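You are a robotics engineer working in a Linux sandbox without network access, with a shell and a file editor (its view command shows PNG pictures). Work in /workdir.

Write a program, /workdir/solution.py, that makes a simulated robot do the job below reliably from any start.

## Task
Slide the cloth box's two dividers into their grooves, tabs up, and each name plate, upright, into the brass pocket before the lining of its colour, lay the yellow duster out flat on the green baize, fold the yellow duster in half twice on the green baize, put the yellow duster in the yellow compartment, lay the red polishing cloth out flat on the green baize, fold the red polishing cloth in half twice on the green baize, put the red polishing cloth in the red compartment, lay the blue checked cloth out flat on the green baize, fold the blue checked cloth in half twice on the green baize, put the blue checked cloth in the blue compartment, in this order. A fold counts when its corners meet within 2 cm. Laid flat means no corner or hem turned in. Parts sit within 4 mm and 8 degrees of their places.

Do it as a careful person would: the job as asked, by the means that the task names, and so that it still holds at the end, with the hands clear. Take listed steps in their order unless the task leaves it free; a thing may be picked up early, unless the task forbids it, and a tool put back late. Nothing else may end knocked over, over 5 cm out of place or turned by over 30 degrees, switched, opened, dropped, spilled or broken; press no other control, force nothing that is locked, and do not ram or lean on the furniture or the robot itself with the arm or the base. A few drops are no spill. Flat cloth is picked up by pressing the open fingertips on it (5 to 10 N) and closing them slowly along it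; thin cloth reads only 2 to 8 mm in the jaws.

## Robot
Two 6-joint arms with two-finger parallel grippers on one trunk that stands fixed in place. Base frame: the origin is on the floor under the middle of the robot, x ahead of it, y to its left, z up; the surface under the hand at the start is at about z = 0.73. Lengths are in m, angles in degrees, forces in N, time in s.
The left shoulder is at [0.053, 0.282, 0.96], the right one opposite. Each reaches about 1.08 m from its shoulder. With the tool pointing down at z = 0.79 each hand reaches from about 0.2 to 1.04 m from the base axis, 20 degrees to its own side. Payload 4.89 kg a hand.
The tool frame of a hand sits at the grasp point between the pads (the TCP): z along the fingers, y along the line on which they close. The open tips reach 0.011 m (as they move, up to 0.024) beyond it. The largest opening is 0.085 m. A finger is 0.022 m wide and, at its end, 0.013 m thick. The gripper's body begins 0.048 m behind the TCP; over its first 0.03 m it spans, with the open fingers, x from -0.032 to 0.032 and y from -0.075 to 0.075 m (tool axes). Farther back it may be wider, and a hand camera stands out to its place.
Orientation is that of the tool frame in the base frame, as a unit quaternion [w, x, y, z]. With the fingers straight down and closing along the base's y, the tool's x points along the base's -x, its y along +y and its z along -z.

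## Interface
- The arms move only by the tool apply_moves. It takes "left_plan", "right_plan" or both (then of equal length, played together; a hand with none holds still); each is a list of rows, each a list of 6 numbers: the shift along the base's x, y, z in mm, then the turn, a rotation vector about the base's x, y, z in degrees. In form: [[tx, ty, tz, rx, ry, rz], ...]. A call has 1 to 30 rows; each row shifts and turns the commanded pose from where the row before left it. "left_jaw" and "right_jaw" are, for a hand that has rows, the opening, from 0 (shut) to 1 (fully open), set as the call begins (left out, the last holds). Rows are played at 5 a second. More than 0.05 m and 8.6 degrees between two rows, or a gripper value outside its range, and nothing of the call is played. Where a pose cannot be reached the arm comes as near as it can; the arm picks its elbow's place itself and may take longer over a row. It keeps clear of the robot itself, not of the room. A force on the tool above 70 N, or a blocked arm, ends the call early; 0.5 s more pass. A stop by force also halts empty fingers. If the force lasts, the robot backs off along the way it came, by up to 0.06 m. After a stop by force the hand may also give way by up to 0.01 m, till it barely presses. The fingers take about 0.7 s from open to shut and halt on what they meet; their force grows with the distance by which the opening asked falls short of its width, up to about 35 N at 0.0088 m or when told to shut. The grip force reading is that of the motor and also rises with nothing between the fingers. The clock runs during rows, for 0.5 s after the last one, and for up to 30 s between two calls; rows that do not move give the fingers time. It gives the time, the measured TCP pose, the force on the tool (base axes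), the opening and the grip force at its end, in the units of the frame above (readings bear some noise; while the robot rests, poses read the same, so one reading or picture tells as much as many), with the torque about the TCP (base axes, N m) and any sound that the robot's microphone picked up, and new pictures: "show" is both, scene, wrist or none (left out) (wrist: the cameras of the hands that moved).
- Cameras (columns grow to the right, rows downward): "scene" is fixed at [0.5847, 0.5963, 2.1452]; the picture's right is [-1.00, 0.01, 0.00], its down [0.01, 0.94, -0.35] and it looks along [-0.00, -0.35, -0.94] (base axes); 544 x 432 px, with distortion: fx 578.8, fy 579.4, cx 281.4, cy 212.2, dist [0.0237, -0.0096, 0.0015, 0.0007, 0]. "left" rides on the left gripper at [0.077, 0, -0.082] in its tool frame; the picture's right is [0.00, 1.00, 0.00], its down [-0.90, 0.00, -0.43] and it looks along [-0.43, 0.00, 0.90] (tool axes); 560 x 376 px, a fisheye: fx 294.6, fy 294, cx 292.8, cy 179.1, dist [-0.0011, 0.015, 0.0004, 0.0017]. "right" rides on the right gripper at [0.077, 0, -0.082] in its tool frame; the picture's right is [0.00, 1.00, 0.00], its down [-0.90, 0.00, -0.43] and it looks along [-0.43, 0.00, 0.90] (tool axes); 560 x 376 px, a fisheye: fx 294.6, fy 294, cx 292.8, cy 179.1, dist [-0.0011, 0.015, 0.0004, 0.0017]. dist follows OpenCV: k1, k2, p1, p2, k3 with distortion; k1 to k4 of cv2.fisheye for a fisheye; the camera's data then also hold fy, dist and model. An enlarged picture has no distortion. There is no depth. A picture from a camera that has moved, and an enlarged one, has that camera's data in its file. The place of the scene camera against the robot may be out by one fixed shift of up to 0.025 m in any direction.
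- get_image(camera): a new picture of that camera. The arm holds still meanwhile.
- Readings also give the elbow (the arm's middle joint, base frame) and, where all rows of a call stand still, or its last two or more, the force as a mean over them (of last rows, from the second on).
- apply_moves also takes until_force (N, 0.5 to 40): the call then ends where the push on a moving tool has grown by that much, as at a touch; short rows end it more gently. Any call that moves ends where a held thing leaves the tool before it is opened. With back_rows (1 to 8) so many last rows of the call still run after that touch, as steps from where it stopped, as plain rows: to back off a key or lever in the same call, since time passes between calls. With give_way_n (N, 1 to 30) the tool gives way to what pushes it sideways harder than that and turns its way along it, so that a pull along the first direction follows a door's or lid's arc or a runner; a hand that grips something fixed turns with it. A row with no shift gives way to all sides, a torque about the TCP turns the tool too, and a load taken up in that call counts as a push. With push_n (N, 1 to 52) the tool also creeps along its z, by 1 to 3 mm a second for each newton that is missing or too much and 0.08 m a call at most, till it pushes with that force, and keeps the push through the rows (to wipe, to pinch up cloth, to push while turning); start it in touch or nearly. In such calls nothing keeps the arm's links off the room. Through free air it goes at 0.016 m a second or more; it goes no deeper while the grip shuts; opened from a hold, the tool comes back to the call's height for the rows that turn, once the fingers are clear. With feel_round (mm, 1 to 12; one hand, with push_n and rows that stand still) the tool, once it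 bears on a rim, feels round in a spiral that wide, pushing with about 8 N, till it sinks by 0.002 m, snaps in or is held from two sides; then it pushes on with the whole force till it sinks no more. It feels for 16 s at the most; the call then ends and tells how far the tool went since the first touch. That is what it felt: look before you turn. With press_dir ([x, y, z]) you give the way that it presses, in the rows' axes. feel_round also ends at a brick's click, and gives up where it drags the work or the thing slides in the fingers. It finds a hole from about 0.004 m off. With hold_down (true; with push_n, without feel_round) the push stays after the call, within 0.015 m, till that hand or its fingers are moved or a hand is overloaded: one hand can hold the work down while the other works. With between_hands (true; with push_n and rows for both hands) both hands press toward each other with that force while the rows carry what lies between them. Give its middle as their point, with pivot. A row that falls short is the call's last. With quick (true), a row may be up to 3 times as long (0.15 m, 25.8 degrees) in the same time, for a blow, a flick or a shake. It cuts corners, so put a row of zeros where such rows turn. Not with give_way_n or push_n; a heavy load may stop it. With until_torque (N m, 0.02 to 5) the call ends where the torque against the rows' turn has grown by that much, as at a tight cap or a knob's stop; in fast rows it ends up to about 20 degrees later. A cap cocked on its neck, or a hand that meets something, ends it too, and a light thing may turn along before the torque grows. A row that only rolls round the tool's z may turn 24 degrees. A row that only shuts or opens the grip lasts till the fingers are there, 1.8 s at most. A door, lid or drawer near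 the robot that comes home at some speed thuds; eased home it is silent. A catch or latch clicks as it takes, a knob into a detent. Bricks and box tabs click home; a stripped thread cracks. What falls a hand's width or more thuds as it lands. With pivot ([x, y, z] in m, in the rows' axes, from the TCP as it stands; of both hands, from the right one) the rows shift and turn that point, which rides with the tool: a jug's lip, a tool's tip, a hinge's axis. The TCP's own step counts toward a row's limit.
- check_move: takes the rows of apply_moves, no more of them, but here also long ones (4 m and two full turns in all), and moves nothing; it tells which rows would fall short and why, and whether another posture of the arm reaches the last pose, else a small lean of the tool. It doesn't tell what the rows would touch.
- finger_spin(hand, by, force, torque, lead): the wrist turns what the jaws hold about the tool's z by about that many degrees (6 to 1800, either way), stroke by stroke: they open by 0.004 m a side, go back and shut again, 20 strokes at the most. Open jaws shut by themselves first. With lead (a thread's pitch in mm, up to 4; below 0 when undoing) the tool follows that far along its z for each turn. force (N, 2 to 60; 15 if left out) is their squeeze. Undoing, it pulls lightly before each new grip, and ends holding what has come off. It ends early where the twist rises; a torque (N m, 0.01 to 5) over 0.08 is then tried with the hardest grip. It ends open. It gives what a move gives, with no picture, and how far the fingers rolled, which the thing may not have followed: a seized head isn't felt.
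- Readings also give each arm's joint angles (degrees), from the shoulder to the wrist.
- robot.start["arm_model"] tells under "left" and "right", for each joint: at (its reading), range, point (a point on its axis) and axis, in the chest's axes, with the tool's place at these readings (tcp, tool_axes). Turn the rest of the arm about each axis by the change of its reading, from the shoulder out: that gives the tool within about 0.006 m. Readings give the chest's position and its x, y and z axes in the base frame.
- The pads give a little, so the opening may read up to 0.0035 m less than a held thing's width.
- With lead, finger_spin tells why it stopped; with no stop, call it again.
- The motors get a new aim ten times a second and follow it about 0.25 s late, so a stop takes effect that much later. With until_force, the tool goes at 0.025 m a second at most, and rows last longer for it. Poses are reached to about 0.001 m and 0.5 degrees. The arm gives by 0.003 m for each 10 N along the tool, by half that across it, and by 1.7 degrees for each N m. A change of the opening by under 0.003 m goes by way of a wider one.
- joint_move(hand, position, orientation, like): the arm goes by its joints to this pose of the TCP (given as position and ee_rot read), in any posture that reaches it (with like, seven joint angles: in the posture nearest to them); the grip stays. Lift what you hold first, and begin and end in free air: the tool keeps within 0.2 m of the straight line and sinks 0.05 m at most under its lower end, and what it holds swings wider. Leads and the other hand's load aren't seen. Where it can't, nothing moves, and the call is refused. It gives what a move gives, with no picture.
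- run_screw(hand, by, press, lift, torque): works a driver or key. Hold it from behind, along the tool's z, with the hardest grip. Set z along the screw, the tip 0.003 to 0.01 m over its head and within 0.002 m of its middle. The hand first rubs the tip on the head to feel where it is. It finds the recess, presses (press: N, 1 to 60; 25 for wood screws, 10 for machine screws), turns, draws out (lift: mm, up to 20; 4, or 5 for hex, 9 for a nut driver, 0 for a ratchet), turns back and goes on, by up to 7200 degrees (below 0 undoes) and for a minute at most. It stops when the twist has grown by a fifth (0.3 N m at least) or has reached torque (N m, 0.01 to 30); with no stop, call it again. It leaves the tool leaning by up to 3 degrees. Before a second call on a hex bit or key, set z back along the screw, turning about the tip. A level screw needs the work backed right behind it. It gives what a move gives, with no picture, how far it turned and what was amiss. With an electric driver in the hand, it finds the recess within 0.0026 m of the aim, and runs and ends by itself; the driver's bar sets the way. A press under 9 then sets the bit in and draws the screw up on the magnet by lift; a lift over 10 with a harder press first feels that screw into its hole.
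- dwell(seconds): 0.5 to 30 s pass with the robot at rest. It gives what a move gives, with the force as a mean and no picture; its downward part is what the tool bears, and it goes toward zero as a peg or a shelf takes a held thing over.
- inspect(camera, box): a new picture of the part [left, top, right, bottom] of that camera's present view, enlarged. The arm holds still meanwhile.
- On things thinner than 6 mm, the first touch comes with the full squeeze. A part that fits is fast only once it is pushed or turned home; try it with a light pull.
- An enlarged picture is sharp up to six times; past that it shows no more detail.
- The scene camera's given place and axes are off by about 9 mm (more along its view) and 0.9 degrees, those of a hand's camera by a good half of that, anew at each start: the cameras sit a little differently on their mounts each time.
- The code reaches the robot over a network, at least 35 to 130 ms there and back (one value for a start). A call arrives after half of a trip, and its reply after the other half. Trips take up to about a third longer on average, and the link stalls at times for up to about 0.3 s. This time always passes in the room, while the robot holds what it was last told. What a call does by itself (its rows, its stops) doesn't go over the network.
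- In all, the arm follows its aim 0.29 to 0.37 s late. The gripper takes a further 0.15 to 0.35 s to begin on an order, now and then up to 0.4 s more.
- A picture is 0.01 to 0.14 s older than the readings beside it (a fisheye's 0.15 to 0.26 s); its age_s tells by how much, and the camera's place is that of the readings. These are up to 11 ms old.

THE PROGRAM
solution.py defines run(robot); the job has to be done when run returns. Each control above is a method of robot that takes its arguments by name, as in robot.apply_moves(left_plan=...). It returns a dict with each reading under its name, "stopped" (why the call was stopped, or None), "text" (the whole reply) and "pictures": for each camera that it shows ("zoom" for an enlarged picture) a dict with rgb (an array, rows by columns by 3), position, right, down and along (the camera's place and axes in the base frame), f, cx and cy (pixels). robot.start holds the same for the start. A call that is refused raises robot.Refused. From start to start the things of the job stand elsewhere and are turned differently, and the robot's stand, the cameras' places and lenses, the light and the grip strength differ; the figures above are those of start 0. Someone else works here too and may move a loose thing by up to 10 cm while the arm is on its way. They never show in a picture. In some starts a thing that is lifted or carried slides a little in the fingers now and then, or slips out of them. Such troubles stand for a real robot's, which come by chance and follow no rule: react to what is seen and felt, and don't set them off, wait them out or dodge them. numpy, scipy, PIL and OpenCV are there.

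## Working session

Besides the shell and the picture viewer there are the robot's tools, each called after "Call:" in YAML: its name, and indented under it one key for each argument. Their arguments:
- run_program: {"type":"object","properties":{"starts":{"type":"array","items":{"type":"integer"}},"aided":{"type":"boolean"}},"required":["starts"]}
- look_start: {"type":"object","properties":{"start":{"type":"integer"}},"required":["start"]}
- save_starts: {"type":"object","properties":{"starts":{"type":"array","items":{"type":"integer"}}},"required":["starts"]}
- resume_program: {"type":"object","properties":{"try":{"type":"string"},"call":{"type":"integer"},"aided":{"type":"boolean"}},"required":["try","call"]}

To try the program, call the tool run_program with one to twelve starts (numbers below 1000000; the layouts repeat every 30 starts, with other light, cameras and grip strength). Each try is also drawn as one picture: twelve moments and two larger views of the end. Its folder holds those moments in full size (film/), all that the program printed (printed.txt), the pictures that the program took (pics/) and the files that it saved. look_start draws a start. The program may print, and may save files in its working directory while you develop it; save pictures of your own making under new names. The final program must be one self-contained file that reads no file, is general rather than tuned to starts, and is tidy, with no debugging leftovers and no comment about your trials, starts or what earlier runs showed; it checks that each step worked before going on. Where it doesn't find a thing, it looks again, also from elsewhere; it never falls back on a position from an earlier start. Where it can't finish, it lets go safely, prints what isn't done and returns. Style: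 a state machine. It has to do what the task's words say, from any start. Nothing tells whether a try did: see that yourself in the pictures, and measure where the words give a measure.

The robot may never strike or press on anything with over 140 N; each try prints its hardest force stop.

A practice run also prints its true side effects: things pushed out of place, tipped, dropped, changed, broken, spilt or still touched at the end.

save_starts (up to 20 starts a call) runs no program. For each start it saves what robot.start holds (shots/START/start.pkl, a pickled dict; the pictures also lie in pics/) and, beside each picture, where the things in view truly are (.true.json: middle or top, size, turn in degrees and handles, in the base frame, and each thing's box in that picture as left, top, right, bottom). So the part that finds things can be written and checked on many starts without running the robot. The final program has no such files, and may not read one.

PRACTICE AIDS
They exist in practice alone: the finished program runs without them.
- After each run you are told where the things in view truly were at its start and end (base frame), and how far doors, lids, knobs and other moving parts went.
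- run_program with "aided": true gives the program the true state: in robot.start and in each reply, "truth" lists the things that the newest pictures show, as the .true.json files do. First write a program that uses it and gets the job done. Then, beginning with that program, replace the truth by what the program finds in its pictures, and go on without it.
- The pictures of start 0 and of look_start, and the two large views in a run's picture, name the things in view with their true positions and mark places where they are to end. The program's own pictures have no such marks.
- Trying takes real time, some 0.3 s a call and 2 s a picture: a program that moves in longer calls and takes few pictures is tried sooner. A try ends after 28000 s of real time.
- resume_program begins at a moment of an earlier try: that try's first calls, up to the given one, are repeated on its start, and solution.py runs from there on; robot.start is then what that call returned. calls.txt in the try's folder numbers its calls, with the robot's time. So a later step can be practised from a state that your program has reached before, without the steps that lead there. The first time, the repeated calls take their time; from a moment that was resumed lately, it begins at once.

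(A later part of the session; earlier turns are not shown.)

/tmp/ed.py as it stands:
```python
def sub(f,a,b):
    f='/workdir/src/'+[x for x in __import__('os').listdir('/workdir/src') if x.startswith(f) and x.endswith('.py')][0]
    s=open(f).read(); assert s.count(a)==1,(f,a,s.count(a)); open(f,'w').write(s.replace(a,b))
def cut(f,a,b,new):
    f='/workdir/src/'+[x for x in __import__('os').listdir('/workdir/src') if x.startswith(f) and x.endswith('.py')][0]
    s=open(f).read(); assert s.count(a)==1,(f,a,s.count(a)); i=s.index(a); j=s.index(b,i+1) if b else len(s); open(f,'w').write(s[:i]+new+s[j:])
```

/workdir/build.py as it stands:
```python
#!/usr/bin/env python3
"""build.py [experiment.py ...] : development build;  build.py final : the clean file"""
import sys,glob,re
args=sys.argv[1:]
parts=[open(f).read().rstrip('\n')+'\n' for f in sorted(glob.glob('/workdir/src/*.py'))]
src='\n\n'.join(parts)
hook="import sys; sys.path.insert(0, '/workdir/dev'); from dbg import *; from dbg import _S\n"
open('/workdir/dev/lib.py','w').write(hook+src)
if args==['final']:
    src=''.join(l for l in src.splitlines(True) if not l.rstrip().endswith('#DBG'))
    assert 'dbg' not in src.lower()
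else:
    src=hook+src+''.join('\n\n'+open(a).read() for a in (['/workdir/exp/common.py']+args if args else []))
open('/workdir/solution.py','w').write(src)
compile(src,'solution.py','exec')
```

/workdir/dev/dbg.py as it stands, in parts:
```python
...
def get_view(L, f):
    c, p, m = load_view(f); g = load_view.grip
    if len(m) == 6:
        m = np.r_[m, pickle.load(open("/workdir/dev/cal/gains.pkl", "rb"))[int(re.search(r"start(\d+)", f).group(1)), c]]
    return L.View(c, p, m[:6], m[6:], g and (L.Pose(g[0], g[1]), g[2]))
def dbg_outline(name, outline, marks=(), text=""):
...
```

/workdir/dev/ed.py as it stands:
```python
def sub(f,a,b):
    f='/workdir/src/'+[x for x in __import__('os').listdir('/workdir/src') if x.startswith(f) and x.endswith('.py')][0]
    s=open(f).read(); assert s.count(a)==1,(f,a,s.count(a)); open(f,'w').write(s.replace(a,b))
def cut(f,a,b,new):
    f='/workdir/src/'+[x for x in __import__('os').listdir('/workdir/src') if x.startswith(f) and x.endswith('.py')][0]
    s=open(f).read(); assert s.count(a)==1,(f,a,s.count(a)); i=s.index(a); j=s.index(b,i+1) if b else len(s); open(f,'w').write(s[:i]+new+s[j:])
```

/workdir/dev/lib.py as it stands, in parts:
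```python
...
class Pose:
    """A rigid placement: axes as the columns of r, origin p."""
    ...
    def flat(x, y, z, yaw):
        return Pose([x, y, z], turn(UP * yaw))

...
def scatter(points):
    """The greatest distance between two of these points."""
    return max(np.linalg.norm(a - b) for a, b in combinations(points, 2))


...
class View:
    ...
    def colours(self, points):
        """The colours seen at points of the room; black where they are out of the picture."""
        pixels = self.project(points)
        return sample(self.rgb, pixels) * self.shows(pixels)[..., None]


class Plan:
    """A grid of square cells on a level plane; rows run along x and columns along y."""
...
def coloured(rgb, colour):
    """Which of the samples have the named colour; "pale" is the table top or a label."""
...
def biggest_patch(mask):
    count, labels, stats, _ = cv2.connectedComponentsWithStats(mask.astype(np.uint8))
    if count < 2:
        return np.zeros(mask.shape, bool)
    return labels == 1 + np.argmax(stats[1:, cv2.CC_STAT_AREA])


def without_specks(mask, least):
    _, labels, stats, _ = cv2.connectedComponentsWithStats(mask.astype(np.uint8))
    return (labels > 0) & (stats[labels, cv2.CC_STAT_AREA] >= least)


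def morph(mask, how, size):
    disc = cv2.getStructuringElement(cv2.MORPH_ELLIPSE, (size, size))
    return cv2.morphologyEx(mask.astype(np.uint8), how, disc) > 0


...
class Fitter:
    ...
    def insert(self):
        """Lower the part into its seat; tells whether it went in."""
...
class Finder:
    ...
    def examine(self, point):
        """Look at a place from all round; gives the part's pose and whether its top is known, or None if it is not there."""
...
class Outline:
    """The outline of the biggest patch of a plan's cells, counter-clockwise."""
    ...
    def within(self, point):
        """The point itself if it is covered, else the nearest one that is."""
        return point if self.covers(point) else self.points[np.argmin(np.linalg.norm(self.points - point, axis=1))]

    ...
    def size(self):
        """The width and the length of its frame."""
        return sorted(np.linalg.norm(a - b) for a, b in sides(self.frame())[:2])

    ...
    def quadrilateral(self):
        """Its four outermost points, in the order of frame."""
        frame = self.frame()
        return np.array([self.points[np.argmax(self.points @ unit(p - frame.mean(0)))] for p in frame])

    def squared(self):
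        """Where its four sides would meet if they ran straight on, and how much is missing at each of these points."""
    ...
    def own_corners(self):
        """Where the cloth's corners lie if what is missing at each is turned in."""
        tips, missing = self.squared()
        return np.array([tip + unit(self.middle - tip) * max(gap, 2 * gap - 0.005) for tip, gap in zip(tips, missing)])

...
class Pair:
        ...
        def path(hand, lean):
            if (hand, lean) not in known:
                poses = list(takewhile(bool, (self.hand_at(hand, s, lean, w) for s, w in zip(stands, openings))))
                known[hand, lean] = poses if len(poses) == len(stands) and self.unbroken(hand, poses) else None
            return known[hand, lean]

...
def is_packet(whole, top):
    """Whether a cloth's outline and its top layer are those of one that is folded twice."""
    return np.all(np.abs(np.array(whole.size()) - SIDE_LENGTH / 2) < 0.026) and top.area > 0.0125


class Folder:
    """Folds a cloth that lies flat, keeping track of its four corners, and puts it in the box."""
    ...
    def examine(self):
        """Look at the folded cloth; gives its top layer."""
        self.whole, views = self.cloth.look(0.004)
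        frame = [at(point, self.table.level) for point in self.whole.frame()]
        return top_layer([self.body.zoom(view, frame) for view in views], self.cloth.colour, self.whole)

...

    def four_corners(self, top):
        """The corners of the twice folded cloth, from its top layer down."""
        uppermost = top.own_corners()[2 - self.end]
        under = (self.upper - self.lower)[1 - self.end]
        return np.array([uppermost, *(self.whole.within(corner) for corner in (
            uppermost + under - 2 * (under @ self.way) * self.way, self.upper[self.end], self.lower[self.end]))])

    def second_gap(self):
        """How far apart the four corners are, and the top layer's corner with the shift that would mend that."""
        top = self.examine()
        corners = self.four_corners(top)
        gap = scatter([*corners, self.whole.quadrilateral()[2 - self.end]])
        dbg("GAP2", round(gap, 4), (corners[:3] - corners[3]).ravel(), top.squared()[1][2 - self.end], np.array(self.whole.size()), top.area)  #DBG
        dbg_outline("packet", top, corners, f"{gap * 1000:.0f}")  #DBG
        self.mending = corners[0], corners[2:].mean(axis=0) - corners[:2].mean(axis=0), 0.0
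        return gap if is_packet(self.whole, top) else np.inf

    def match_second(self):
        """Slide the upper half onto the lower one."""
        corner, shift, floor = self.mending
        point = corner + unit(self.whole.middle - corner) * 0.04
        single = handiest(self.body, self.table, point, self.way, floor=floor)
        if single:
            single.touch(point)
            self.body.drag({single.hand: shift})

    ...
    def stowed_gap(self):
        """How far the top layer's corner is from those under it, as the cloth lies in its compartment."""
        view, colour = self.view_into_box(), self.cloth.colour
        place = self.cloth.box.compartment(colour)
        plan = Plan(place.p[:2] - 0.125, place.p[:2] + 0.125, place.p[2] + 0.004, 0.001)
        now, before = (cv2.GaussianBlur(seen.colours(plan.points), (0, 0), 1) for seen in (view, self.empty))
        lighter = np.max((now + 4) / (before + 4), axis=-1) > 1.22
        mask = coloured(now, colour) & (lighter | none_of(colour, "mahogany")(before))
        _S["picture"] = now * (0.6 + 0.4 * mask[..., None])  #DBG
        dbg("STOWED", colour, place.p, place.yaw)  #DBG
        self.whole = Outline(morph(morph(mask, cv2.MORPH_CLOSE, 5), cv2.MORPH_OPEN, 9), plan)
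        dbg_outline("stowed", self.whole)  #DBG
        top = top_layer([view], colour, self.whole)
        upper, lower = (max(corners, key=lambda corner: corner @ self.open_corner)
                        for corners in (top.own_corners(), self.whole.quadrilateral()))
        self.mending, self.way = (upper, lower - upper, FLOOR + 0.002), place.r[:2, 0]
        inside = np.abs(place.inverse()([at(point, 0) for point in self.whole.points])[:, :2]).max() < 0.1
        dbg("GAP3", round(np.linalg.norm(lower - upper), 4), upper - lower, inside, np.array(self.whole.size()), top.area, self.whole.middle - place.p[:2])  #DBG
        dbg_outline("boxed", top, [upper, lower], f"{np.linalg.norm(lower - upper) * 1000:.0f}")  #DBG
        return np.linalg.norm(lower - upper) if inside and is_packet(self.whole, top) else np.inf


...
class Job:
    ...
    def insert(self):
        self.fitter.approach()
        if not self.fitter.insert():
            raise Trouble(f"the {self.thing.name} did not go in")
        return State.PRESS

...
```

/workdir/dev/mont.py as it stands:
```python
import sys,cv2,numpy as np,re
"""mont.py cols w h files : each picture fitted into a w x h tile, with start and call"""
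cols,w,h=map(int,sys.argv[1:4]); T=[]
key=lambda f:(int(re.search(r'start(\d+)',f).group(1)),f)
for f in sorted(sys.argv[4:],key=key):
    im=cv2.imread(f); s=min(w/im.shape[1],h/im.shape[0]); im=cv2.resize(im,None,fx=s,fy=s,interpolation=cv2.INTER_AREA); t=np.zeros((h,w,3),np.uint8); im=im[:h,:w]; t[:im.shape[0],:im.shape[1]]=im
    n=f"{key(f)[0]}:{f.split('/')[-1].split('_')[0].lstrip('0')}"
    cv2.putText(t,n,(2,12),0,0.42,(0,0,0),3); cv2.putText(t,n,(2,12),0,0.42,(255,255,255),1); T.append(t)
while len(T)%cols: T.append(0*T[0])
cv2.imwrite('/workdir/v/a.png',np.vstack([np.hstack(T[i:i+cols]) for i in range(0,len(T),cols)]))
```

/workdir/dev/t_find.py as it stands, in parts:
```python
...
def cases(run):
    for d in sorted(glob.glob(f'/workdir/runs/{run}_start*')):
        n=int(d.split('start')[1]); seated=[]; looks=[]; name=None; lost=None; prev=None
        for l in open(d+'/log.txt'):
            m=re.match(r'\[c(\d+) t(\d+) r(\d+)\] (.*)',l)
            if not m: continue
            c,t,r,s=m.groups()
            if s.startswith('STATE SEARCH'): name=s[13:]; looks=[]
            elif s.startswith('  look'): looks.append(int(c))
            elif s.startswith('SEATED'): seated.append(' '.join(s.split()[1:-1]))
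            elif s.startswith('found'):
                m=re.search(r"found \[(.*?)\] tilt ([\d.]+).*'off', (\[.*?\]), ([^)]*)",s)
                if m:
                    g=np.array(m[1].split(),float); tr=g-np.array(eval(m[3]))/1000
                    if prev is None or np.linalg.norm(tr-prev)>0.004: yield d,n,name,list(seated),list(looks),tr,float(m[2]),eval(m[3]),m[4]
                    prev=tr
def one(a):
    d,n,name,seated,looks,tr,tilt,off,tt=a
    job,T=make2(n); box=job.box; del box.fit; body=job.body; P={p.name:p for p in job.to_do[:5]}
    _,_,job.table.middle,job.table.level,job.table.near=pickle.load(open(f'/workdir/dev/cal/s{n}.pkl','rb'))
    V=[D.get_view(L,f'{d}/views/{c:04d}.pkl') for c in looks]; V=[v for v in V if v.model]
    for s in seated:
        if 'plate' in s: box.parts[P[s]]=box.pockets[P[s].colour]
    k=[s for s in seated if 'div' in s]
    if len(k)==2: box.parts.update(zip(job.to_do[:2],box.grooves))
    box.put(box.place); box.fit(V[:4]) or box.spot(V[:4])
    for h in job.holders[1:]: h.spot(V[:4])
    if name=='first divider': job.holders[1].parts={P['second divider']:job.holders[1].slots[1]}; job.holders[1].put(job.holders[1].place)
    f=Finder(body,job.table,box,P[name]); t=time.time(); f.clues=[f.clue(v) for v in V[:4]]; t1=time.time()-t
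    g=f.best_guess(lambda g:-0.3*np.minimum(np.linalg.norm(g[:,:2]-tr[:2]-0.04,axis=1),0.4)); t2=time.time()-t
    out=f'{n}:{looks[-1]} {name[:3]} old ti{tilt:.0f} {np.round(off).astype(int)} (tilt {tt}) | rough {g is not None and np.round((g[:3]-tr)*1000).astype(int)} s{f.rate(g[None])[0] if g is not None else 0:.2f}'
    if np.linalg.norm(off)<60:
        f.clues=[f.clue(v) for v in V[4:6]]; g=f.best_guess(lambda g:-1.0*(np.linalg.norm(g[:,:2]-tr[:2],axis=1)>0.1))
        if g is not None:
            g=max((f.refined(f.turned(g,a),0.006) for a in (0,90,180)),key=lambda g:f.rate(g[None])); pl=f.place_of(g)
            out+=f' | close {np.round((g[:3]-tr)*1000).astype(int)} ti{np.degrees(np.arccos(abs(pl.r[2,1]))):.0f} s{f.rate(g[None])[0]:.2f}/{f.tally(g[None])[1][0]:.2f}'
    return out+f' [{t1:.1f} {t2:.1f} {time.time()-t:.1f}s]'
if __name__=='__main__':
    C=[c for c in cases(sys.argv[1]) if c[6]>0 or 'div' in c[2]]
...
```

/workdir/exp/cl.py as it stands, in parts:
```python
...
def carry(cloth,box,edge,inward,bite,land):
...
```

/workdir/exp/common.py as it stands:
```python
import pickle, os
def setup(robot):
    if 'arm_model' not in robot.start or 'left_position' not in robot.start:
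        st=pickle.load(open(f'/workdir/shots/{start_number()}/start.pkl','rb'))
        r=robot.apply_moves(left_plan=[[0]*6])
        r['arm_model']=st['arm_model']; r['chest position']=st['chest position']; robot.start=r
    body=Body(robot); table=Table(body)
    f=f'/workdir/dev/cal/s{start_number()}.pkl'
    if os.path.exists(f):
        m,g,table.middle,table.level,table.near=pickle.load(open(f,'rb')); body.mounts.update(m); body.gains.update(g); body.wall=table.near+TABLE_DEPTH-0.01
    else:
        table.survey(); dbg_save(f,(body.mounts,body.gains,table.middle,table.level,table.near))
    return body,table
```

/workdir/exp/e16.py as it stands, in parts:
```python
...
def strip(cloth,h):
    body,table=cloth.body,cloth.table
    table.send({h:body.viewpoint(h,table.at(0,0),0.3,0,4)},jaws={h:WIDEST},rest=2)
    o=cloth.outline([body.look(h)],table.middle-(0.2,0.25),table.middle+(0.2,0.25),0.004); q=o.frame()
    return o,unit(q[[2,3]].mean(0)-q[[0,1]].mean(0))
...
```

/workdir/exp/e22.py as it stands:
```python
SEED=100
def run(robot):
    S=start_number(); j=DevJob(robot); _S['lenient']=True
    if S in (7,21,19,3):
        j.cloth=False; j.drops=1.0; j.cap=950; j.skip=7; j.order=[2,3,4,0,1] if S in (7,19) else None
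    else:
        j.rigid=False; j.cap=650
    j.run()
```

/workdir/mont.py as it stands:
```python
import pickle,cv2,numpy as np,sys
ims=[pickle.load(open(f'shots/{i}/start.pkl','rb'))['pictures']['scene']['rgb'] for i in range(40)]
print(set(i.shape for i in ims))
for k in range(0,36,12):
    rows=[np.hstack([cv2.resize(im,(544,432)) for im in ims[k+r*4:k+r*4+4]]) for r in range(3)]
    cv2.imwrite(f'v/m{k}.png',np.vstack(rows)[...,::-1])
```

```bash
cd /workdir/dev; cat > t_ratio.py <<'E'
import sys,re,glob; import lib as L; from dbg import *; import dbg as D
L._S['off']=True
def cases(runs):
    for d in runs:
        empty=None; seen=0
        for l in open(d+'/log.txt'):
            m=re.match(r'\[c(\d+) t\d+ r\d+\] (carry|STOWED) (.*)',l)
            if not m: continue
            c=int(m.group(1))
            if m.group(2)=='carry': empty=c
            else:
                w=m.group(3).replace('[',' ').replace(']',' ').split()
                yield d,w[0],L.Pose.flat(*map(float,w[1:5])),f'{d}/views/{empty:04d}.pkl',f'{d}/views/{c:04d}.pkl',c
if __name__=='__main__':
    T=[]
    for d,colour,place,e,n,c in cases(sorted(glob.glob('../runs/029_start*'))):
        plan=L.Plan(place.p[:2]-0.125,place.p[:2]+0.125,place.p[2]+0.004,0.001)
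        now,before=(cv2.GaussianBlur(get_view(L,f).colours(plan.points),(0,0),1) for f in (n,e))
        ratio=np.max((now+4)/(before+4),axis=-1)
        im=cv2.applyColorMap(np.uint8(np.clip((ratio-0.7)/0.9,0,1)*255),cv2.COLORMAP_TURBO)
        t=np.hstack([np.uint8(now.clip(0,255))[::-1,::-1,::-1],im[::-1,::-1]]); t=cv2.resize(t,(370,185)); cv2.putText(t,d.split('start')[1]+f':{c}',(2,12),0,0.45,(255,255,255),1); T.append(t)
    while len(T)%4: T.append(0*T[0])
    cv2.imwrite('../v/a.png',np.vstack([np.hstack(T[i:i+4]) for i in range(0,len(T),4)]))
E
python3 t_ratio.py
```

```text
(no output)
```

View /workdir/v/a.png

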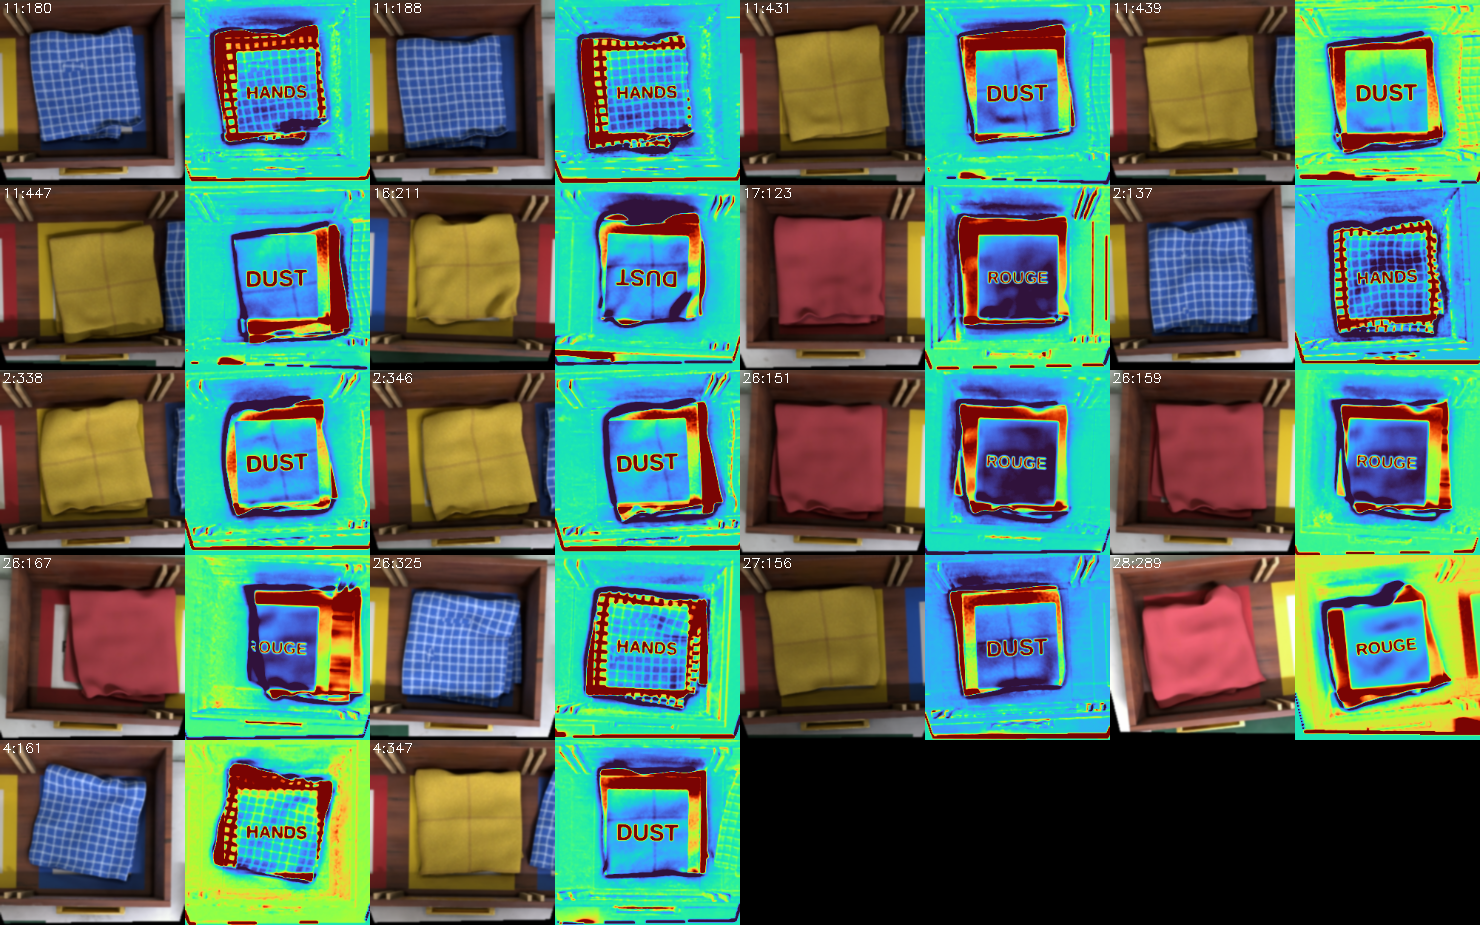

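```bash
cd /workdir; python3 - <<'E'
import sys; sys.path.insert(0,'dev')
from ed import *
sub('h_','''        lighter = np.max((now + 4) / (before + 4), axis=-1) > 1.22
''','''        gain = np.max((now + 4) / (before + 4), axis=-1)
        lighter = gain > 1.09 * np.median(gain[coloured(before, "mahogany")])
''')
E
python3 build.py exp/dj.py exp/e22.py; cd dev; cat > t_boxed.py <<'E'
from t_ratio import *
import types
T=[]
for d,colour,place,e,n,c in cases(sorted(g for r in sys.argv[1:] for g in glob.glob(f'../runs/{r}_start*'))):
    f=L.Folder.__new__(L.Folder); f.cloth=types.SimpleNamespace(colour=colour,box=types.SimpleNamespace(compartment=lambda c:place))
    f.empty=get_view(L,e); f.view_into_box=lambda:get_view(L,n); f.open_corner=np.array([-1,-1.]); 
    for l in open(d+'/log.txt'):
        m=re.match(r'\[c(\d+) .*carry.*\[(.*)\]$',l.strip())
        if m and int(m.group(1))<c: f.open_corner=np.array(m.group(2).split(),float)
    ims=[]; L.dbg_image=lambda name,rgb: ims.append(rgb)
    try: g=f.stowed_gap()
    except Exception as x: print(d,c,x); continue
    t=np.hstack([cv2.resize(np.uint8(im)[...,::-1],(185,185)) for im in ims]); cv2.putText(t,d.split('start')[1]+f':{c} {g*1000:.0f}',(2,12),0,0.45,(255,255,255),1); T.append(t)
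while len(T)%4: T.append(0*T[0])
cv2.imwrite('../v/a.png',np.vstack([np.hstack(T[i:i+4]) for i in range(0,len(T),4)]))
E
python3 t_boxed.py 029; ls ../runs | cut -c1-3 | uniq -c | tail -8 | tr '\n' ' '; grep -l GAP3 ../runs/*/log.txt | cut -c9-11 | uniq -c
```

```text
     12 022      12 023       6 024      10 025      12 026      12 027      12 028      12 029       8 029Traceback (most recent call last):
  File "/workdir/dev/t_boxed.py", line 13, in <module>
    t=np.hstack([cv2.resize(np.uint8(im)[...,::-1],(185,185)) for im in ims]); cv2.putText(t,d.split('start')[1]+f':{c} {g*1000:.0f}',(2,12),0,0.45,(255,255,255),1); T.append(t)
    return _nx.concatenate(arrs, 1, dtype=dtype, casting=casting)
           ~~~~~~~~~~~~~~~^^^^^^^^^^^^^^^^^^^^^^^^^^^^^^^^^^^^^^^
ValueError: need at least one array to concatenate
```

View /workdir/v/a.png

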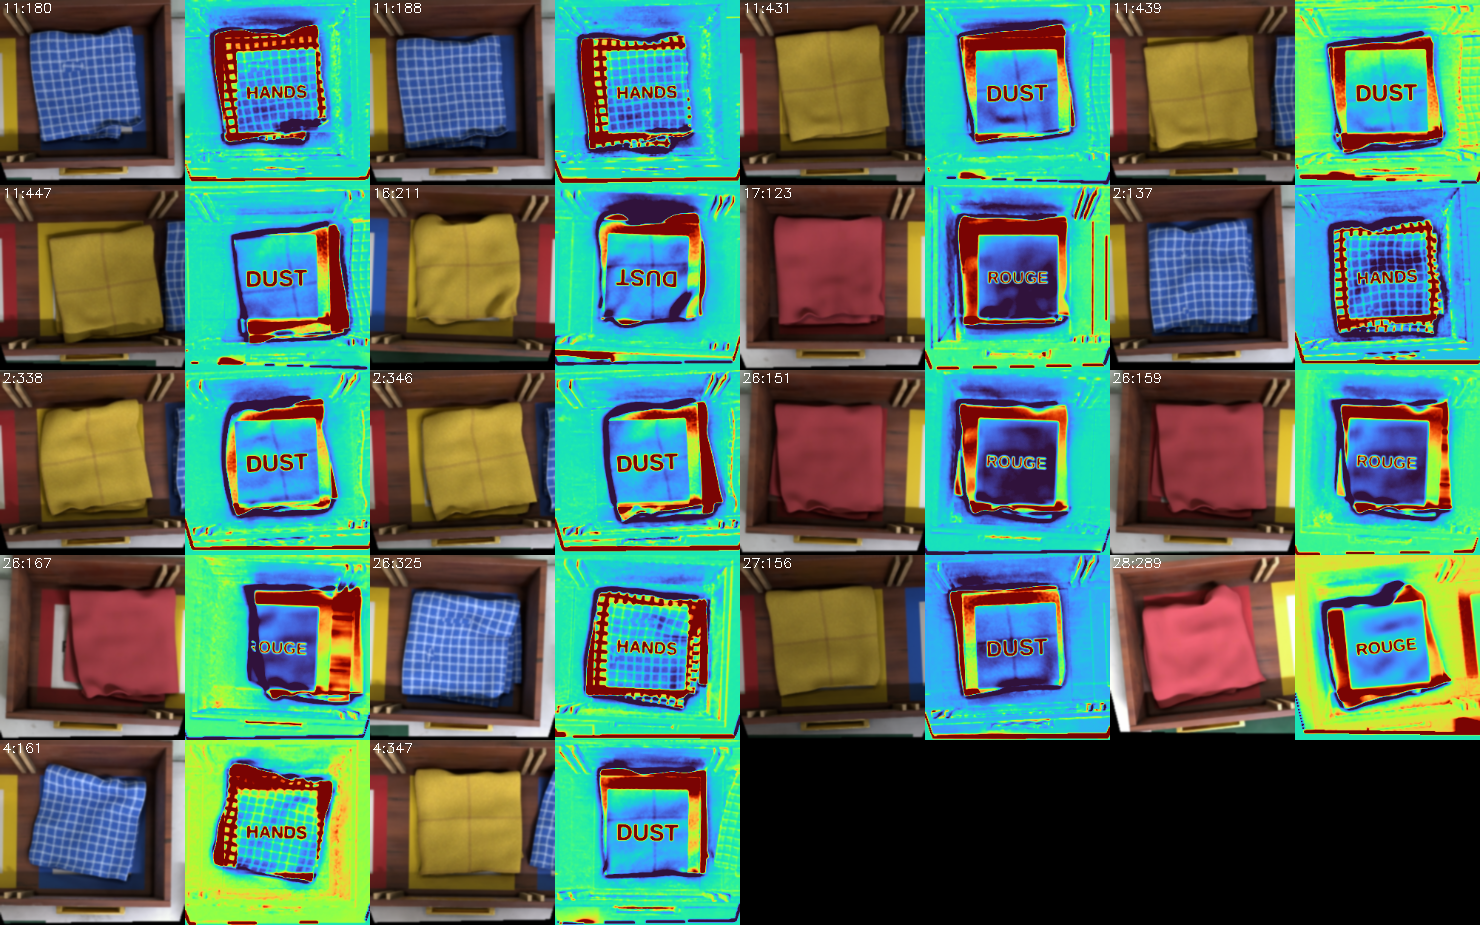

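```bash
cd /workdir/dev; cat ../build.py | head -40; sed -i 's/L.dbg_image=lambda/D.dbg_image=L.dbg_image=lambda/' t_boxed.py; python3 t_boxed.py 029
```

```text
#!/usr/bin/env python3
"""build.py [experiment.py ...] : development build;  build.py final : the clean file"""
import sys,glob,re
args=sys.argv[1:]
parts=[open(f).read().rstrip('\n')+'\n' for f in sorted(glob.glob('/workdir/src/*.py'))]
src='\n\n'.join(parts)
hook="import sys; sys.path.insert(0, '/workdir/dev'); from dbg import *; from dbg import _S\n"
open('/workdir/dev/lib.py','w').write(hook+src)
if args==['final']:
    src=''.join(l for l in src.splitlines(True) if not l.rstrip().endswith('#DBG'))
    assert 'dbg' not in src.lower()
else:
    src=hook+src+''.join('\n\n'+open(a).read() for a in (['/workdir/exp/common.py']+args if args else []))
open('/workdir/solution.py','w').write(src)
compile(src,'solution.py','exec')
```

View /workdir/v/a.png

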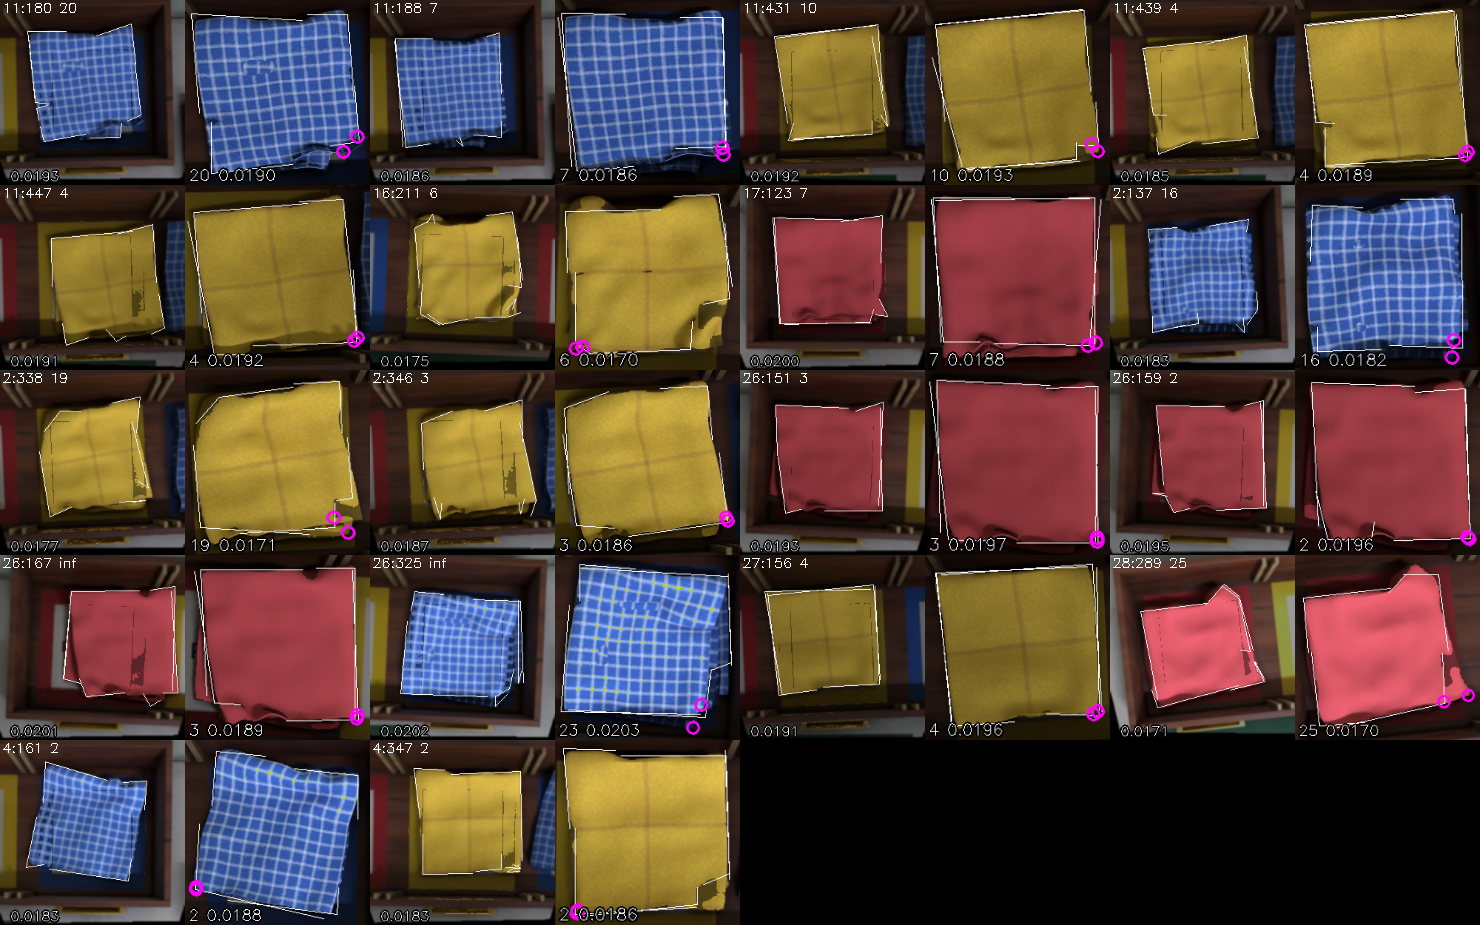

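```bash
cd /workdir; python3 - <<'E'
import sys; sys.path.insert(0,'dev')
from ed import *
sub('h_','''Outline(morph(morph(mask, cv2.MORPH_CLOSE, 5), cv2.MORPH_OPEN, 9), plan)''','''Outline(morph(morph(without_specks(mask, 60), cv2.MORPH_CLOSE, 21), cv2.MORPH_OPEN, 9), plan)''')
E
python3 build.py exp/dj.py exp/e22.py; cd dev; python3 t_boxed.py 029
```

```text
(no output)
```

View /workdir/v/a.png

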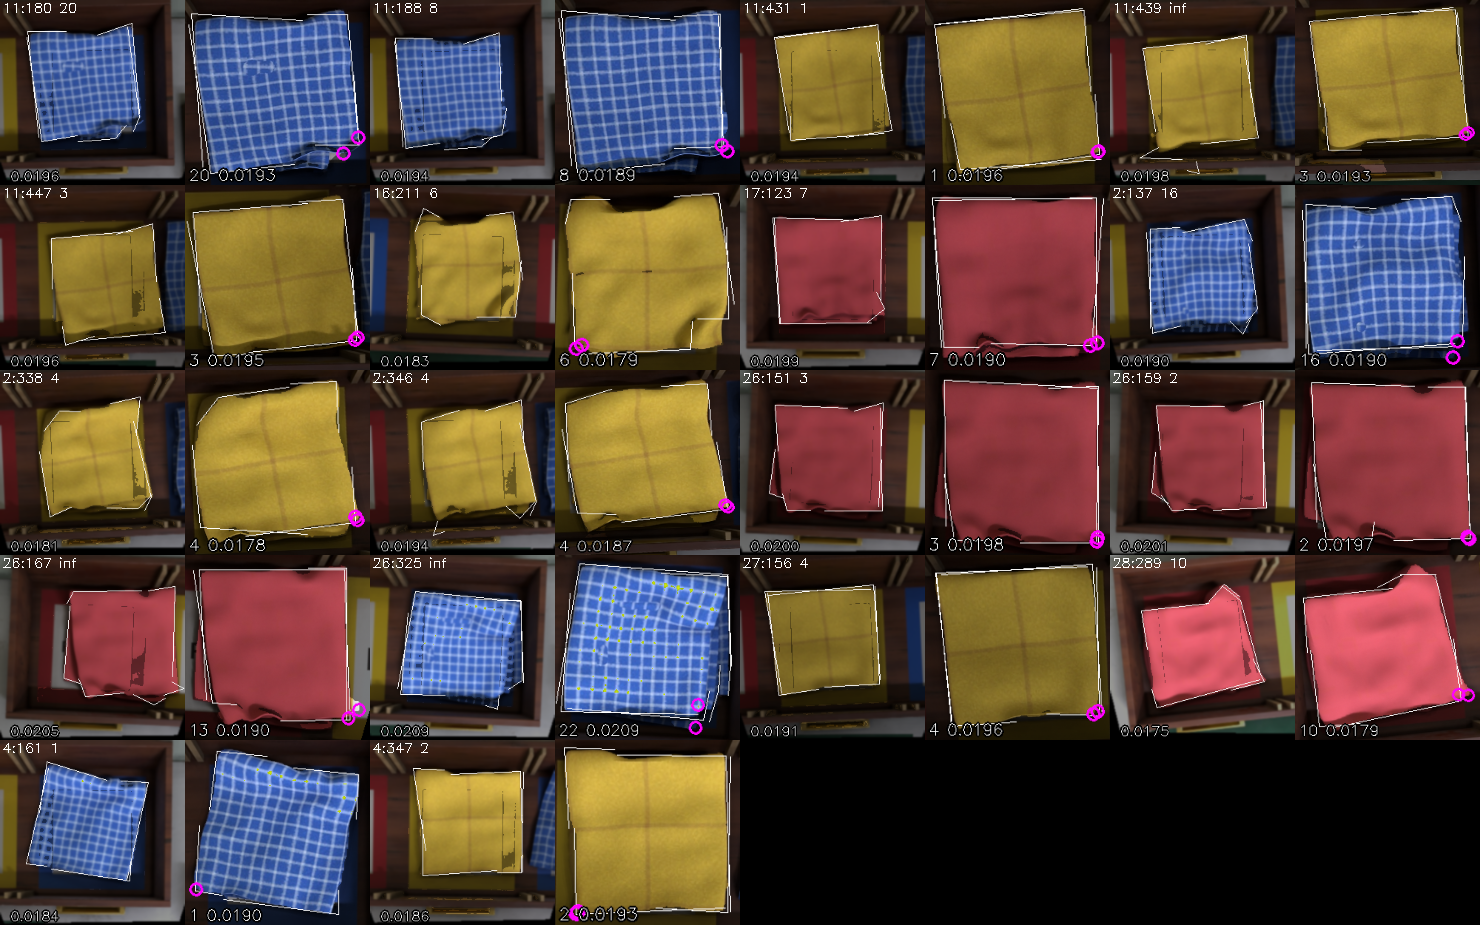

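```bash
cd /workdir; python3 - <<'E'
import sys; sys.path.insert(0,'dev')
from ed import *
sub('h_','''        self.whole = Outline(morph(morph(without_specks(mask, 60), cv2.MORPH_CLOSE, 21), cv2.MORPH_OPEN, 9), plan)''','''        patch = biggest_patch(morph(morph(mask, cv2.MORPH_CLOSE, 5), cv2.MORPH_OPEN, 3))
        self.whole = Outline(morph(morph(patch, cv2.MORPH_CLOSE, 21), cv2.MORPH_OPEN, 9), plan)''')
E
python3 build.py exp/dj.py exp/e22.py; cd dev; sed -i "s/    t=np.hstack/    print(d[-2:],c,round(g*1000) if g<9 else g,end='; '); t=np.hstack/" t_boxed.py; python3 t_boxed.py 029; cd ..; echo; grep -hE "GAP[12]|fold two" runs/029_start{17,27}/log.txt | cut -c1-200; python3 dev/mont.py 6 250 250 runs/029_start{17,27,28}/dbg/*packet*
```

```text
11 180 2; 11 188 13; 11 431 2; 11 439 1; 11 447 3; 16 211 7; 17 123 7; t2 137 16; t2 338 4; t2 346 3; 26 151 3; 26 159 2; 26 167 inf; 26 325 inf; 27 156 3; 28 289 9; t4 161 0; t4 347 2; 
[c63 t100 r253] GAP1 0.0099 [-0.006   0.0043 -0.0063  0.0009] [0.0039 0.0022] 0.1399 0.2757
[c73 t110 r278] GAP1 0.0092 [-0.0052  0.0021 -0.0042  0.0008] [0.0041 0.0024] 0.1397 0.276
[c73 t110 r278] fold two right [ 0.0932 -0.9956] 90 -1.0835305812831322
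[c94 t143 r362] GAP2 0.013 [-0.0002  0.0036 -0.0049  0.0006 -0.0042  0.0008] 0.0038638623017167493 [0.1408 0.1419] 0.016640639999999936
[c103 t154 r384] GAP2 0.0128 [ 0.0002  0.0034 -0.0045  0.0004 -0.0042  0.0008] 0.004123315761749927 [0.1407 0.1413] 0.016627520000000034
[c248 t392 r1045] GAP1 0.008 [ 0.0022 -0.0049  0.0025 -0.0008] [0.0023 0.004 ] 0.1414 0.2767
[c248 t392 r1045] fold two right [-0.0415 -0.9991] 90 -0.15008411274025235
[c271 t428 r1139] GAP2 0.0171 [ 0.0015 -0.0045  0.002   0.      0.002  -0.001 ] 0.0012020386151137363 [0.1406 0.1444] 0.01910688000000007
[c280 t439 r1159] GAP2 0.0193 [ 0.0019 -0.0038  0.002   0.002   0.001  -0.001 ] 0.0030200459307893374 [0.1406 0.1445] 0.019132160000000002
[c290 t451 r1184] GAP2 0.019 [ 0.0018 -0.0044  0.002   0.002   0.001  -0.001 ] 0.0034734181999715634 [0.1399 0.1437] 0.019091519999999966
[c299 t461 r1203] GAP2 0.0199 [ 0.0018 -0.0036  0.002   0.003   0.001  -0.001 ] 0.0034600632710417916 [0.1402 0.1437] 0.01906816000000007
[c104 t168 r384] GAP1 0.0072 [-0.0033  0.0001 -0.0001  0.0009] [0.0029 0.0022] 0.1382 0.2761
[c104 t168 r384] fold two right [ 0.0076 -1.    ] 90 0.10204904811717475
[c126 t204 r489] GAP2 0.0064 [ 0.0034  0.0029  0.0001  0.0028 -0.0001  0.0009] 0.001602724947720686 [0.1322 0.1444] 0.017517439999999992
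[c243 t400 r999] GAP1 0.0353 [-0.0352  0.0002 -0.011   0.0066] [0.0033 0.0022] 0.1252 0.2788
[c306 t497 r1218] GAP1 0.0082 [-0.0056  0.0027 -0.008   0.0018] [0.     0.0017] 0.1395 0.2771
[c306 t497 r1218] fold two right [-0.0068 -1.    ] 90 0.23568354511102863
[c340 t550 r1349] GAP2 0.0219 [-0.0051 -0.0098 -0.0107 -0.0125 -0.008   0.0018] 0.002445113358340894 [0.14  0.142] 0.016343999999999994
[c350 t562 r1371] GAP2 0.0187 [ 0.0008  0.003  -0.0048  0.0003 -0.008   0.0018] 0.0038640807213843765 [0.136 0.143] 0.015619199999999993
[c359 t572 r1387] GAP2 0.0172 [ 0.001   0.0002 -0.0046 -0.0024 -0.008   0.0018] 0.004740855093827867 [0.136 0.142] 0.015718720000000012
[c368 t582 r1405] GAP2 0.017 [ 0.0002  0.0014 -0.0054 -0.0012 -0.008   0.0018] 0.0041944576029650585 [0.135 0.143] 0.015660159999999958
```

View /workdir/v/a.png

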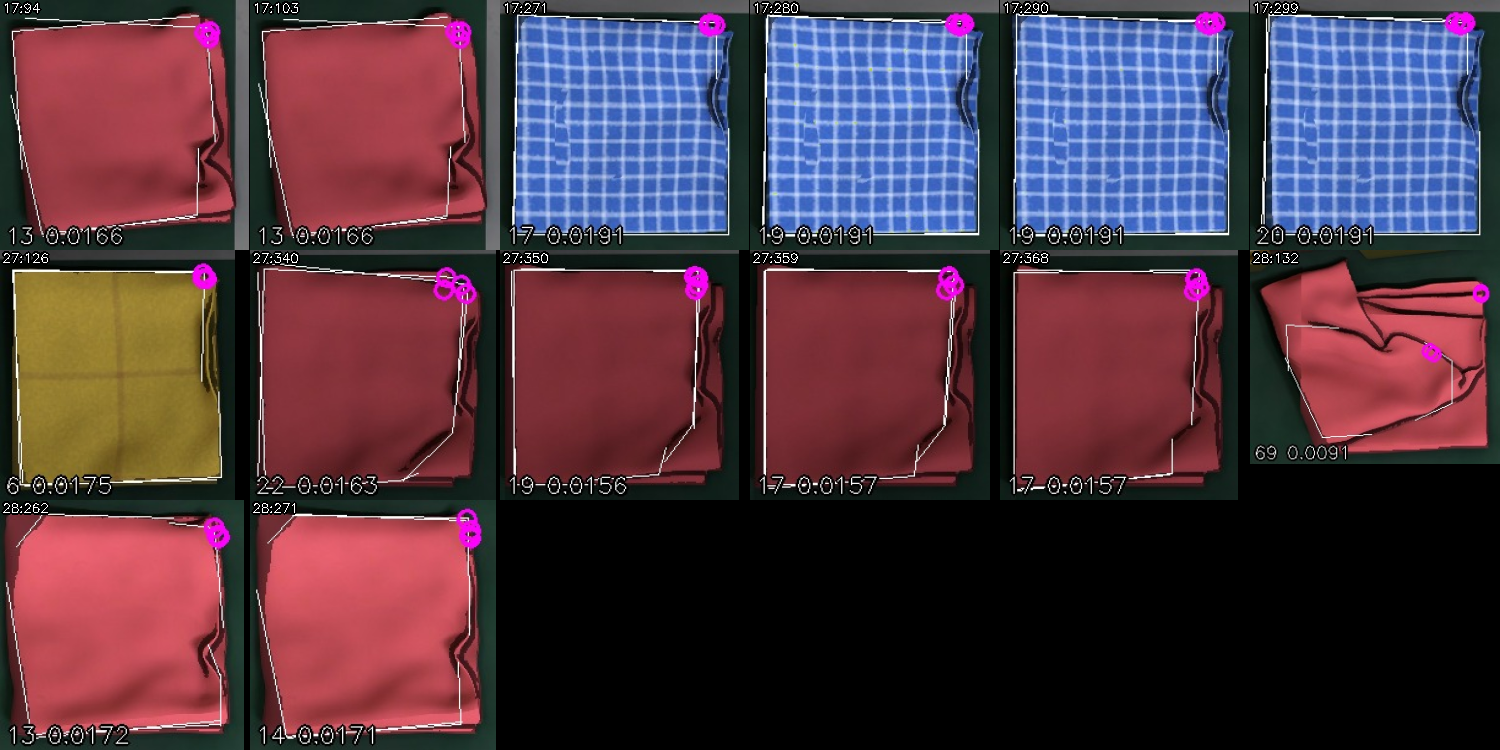

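```bash
cd /workdir; python3 - <<'E'
import sys; sys.path.insert(0,'dev')
from ed import *
cut('h_','    def four_corners(self, top):','    def match_second','''    def four_corners(self, top):
        """The corners of the twice folded cloth, from its top layer down.

        Those of the lower half are where they were last seen, unless one of them shows elsewhere.
        """
        uppermost, outermost = top.own_corners()[2 - self.end], self.whole.quadrilateral()[2 - self.end]
        under = (self.upper - self.lower)[1 - self.end]
        turned = np.array([uppermost, self.whole.within(uppermost + under - 2 * (under @ self.way) * self.way)])
        lying = np.array([self.whole.within(corners[self.end]) for corners in (self.upper, self.lower)])
        if np.linalg.norm(turned - outermost, axis=1).min() > 0.007:
            lying += min(outermost - lying, key=np.linalg.norm)
        return np.vstack([turned, lying])

    def second_gap(self):
        """How far apart the four corners are; notes the top layer's corner and the shift that would mend that."""
        top = self.examine()
        corners = self.four_corners(top)
        gap = scatter([*corners, self.whole.quadrilateral()[2 - self.end]])
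        dbg("GAP2", round(gap, 4), (corners[:3] - corners[3]).ravel(), top.squared()[1][2 - self.end], np.array(self.whole.size()), top.area)  #DBG
        dbg_outline("packet", top, corners, f"{gap * 1000:.0f}")  #DBG
        self.mending = corners[0], corners[2:].mean(axis=0) - corners[:2].mean(axis=0), 0.0
        return gap if is_packet(self.whole, top) else np.inf

''')
E
python3 dev/mont.py 8 190 160 $(ls runs/029_start28/dbg/*_blue.jpg runs/029_start17/dbg/*_blue.jpg runs/029_start2/dbg/*_red.jpg runs/029_start26/dbg/*_yellow.jpg  runs/029_start28/dbg/*_red.jpg); grep -hE "taut|hold " runs/029_start28/log.txt | tail -12 | cut -c1-150
```

```text
[c310 t507 r1323] hold leg [ 0.4588  0.1002  0.     81.412   0.1274  0.    ] False
[c316 t519 r1358] taut 0.1273894601283285 0.12395246414638211
[c322 t528 r1388] hold span [ 0.5375 -0.0378  0.     53.876   0.2252  0.    ] False
[c329 t546 r1440] taut 0.2252362059468416 0.2672455167052223
[c335 t555 r1474] hold span [  0.5735  -0.035    0.     114.7952   0.2126   0.    ] False
[c342 t571 r1520] taut 0.2126145816262934 0.23143525600520162
[c348 t580 r1547] hold span [  0.5549  -0.0109   0.     120.5489   0.2568   0.    ] False
[c355 t598 r1596] taut 0.25684844071305546 0.2983004540640548
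[c361 t607 r1623] hold span [  0.571   -0.0448   0.     124.232    0.1718   0.    ] False
[c368 t621 r1661] taut 0.1717960860669872 0.17017252244156902
[c374 t631 r1695] hold span [  0.5528   0.0101   0.     132.9964   0.1998   0.    ] False
[c380 t646 r1746] taut 0.19980928995216954 0.21810077475866854
```

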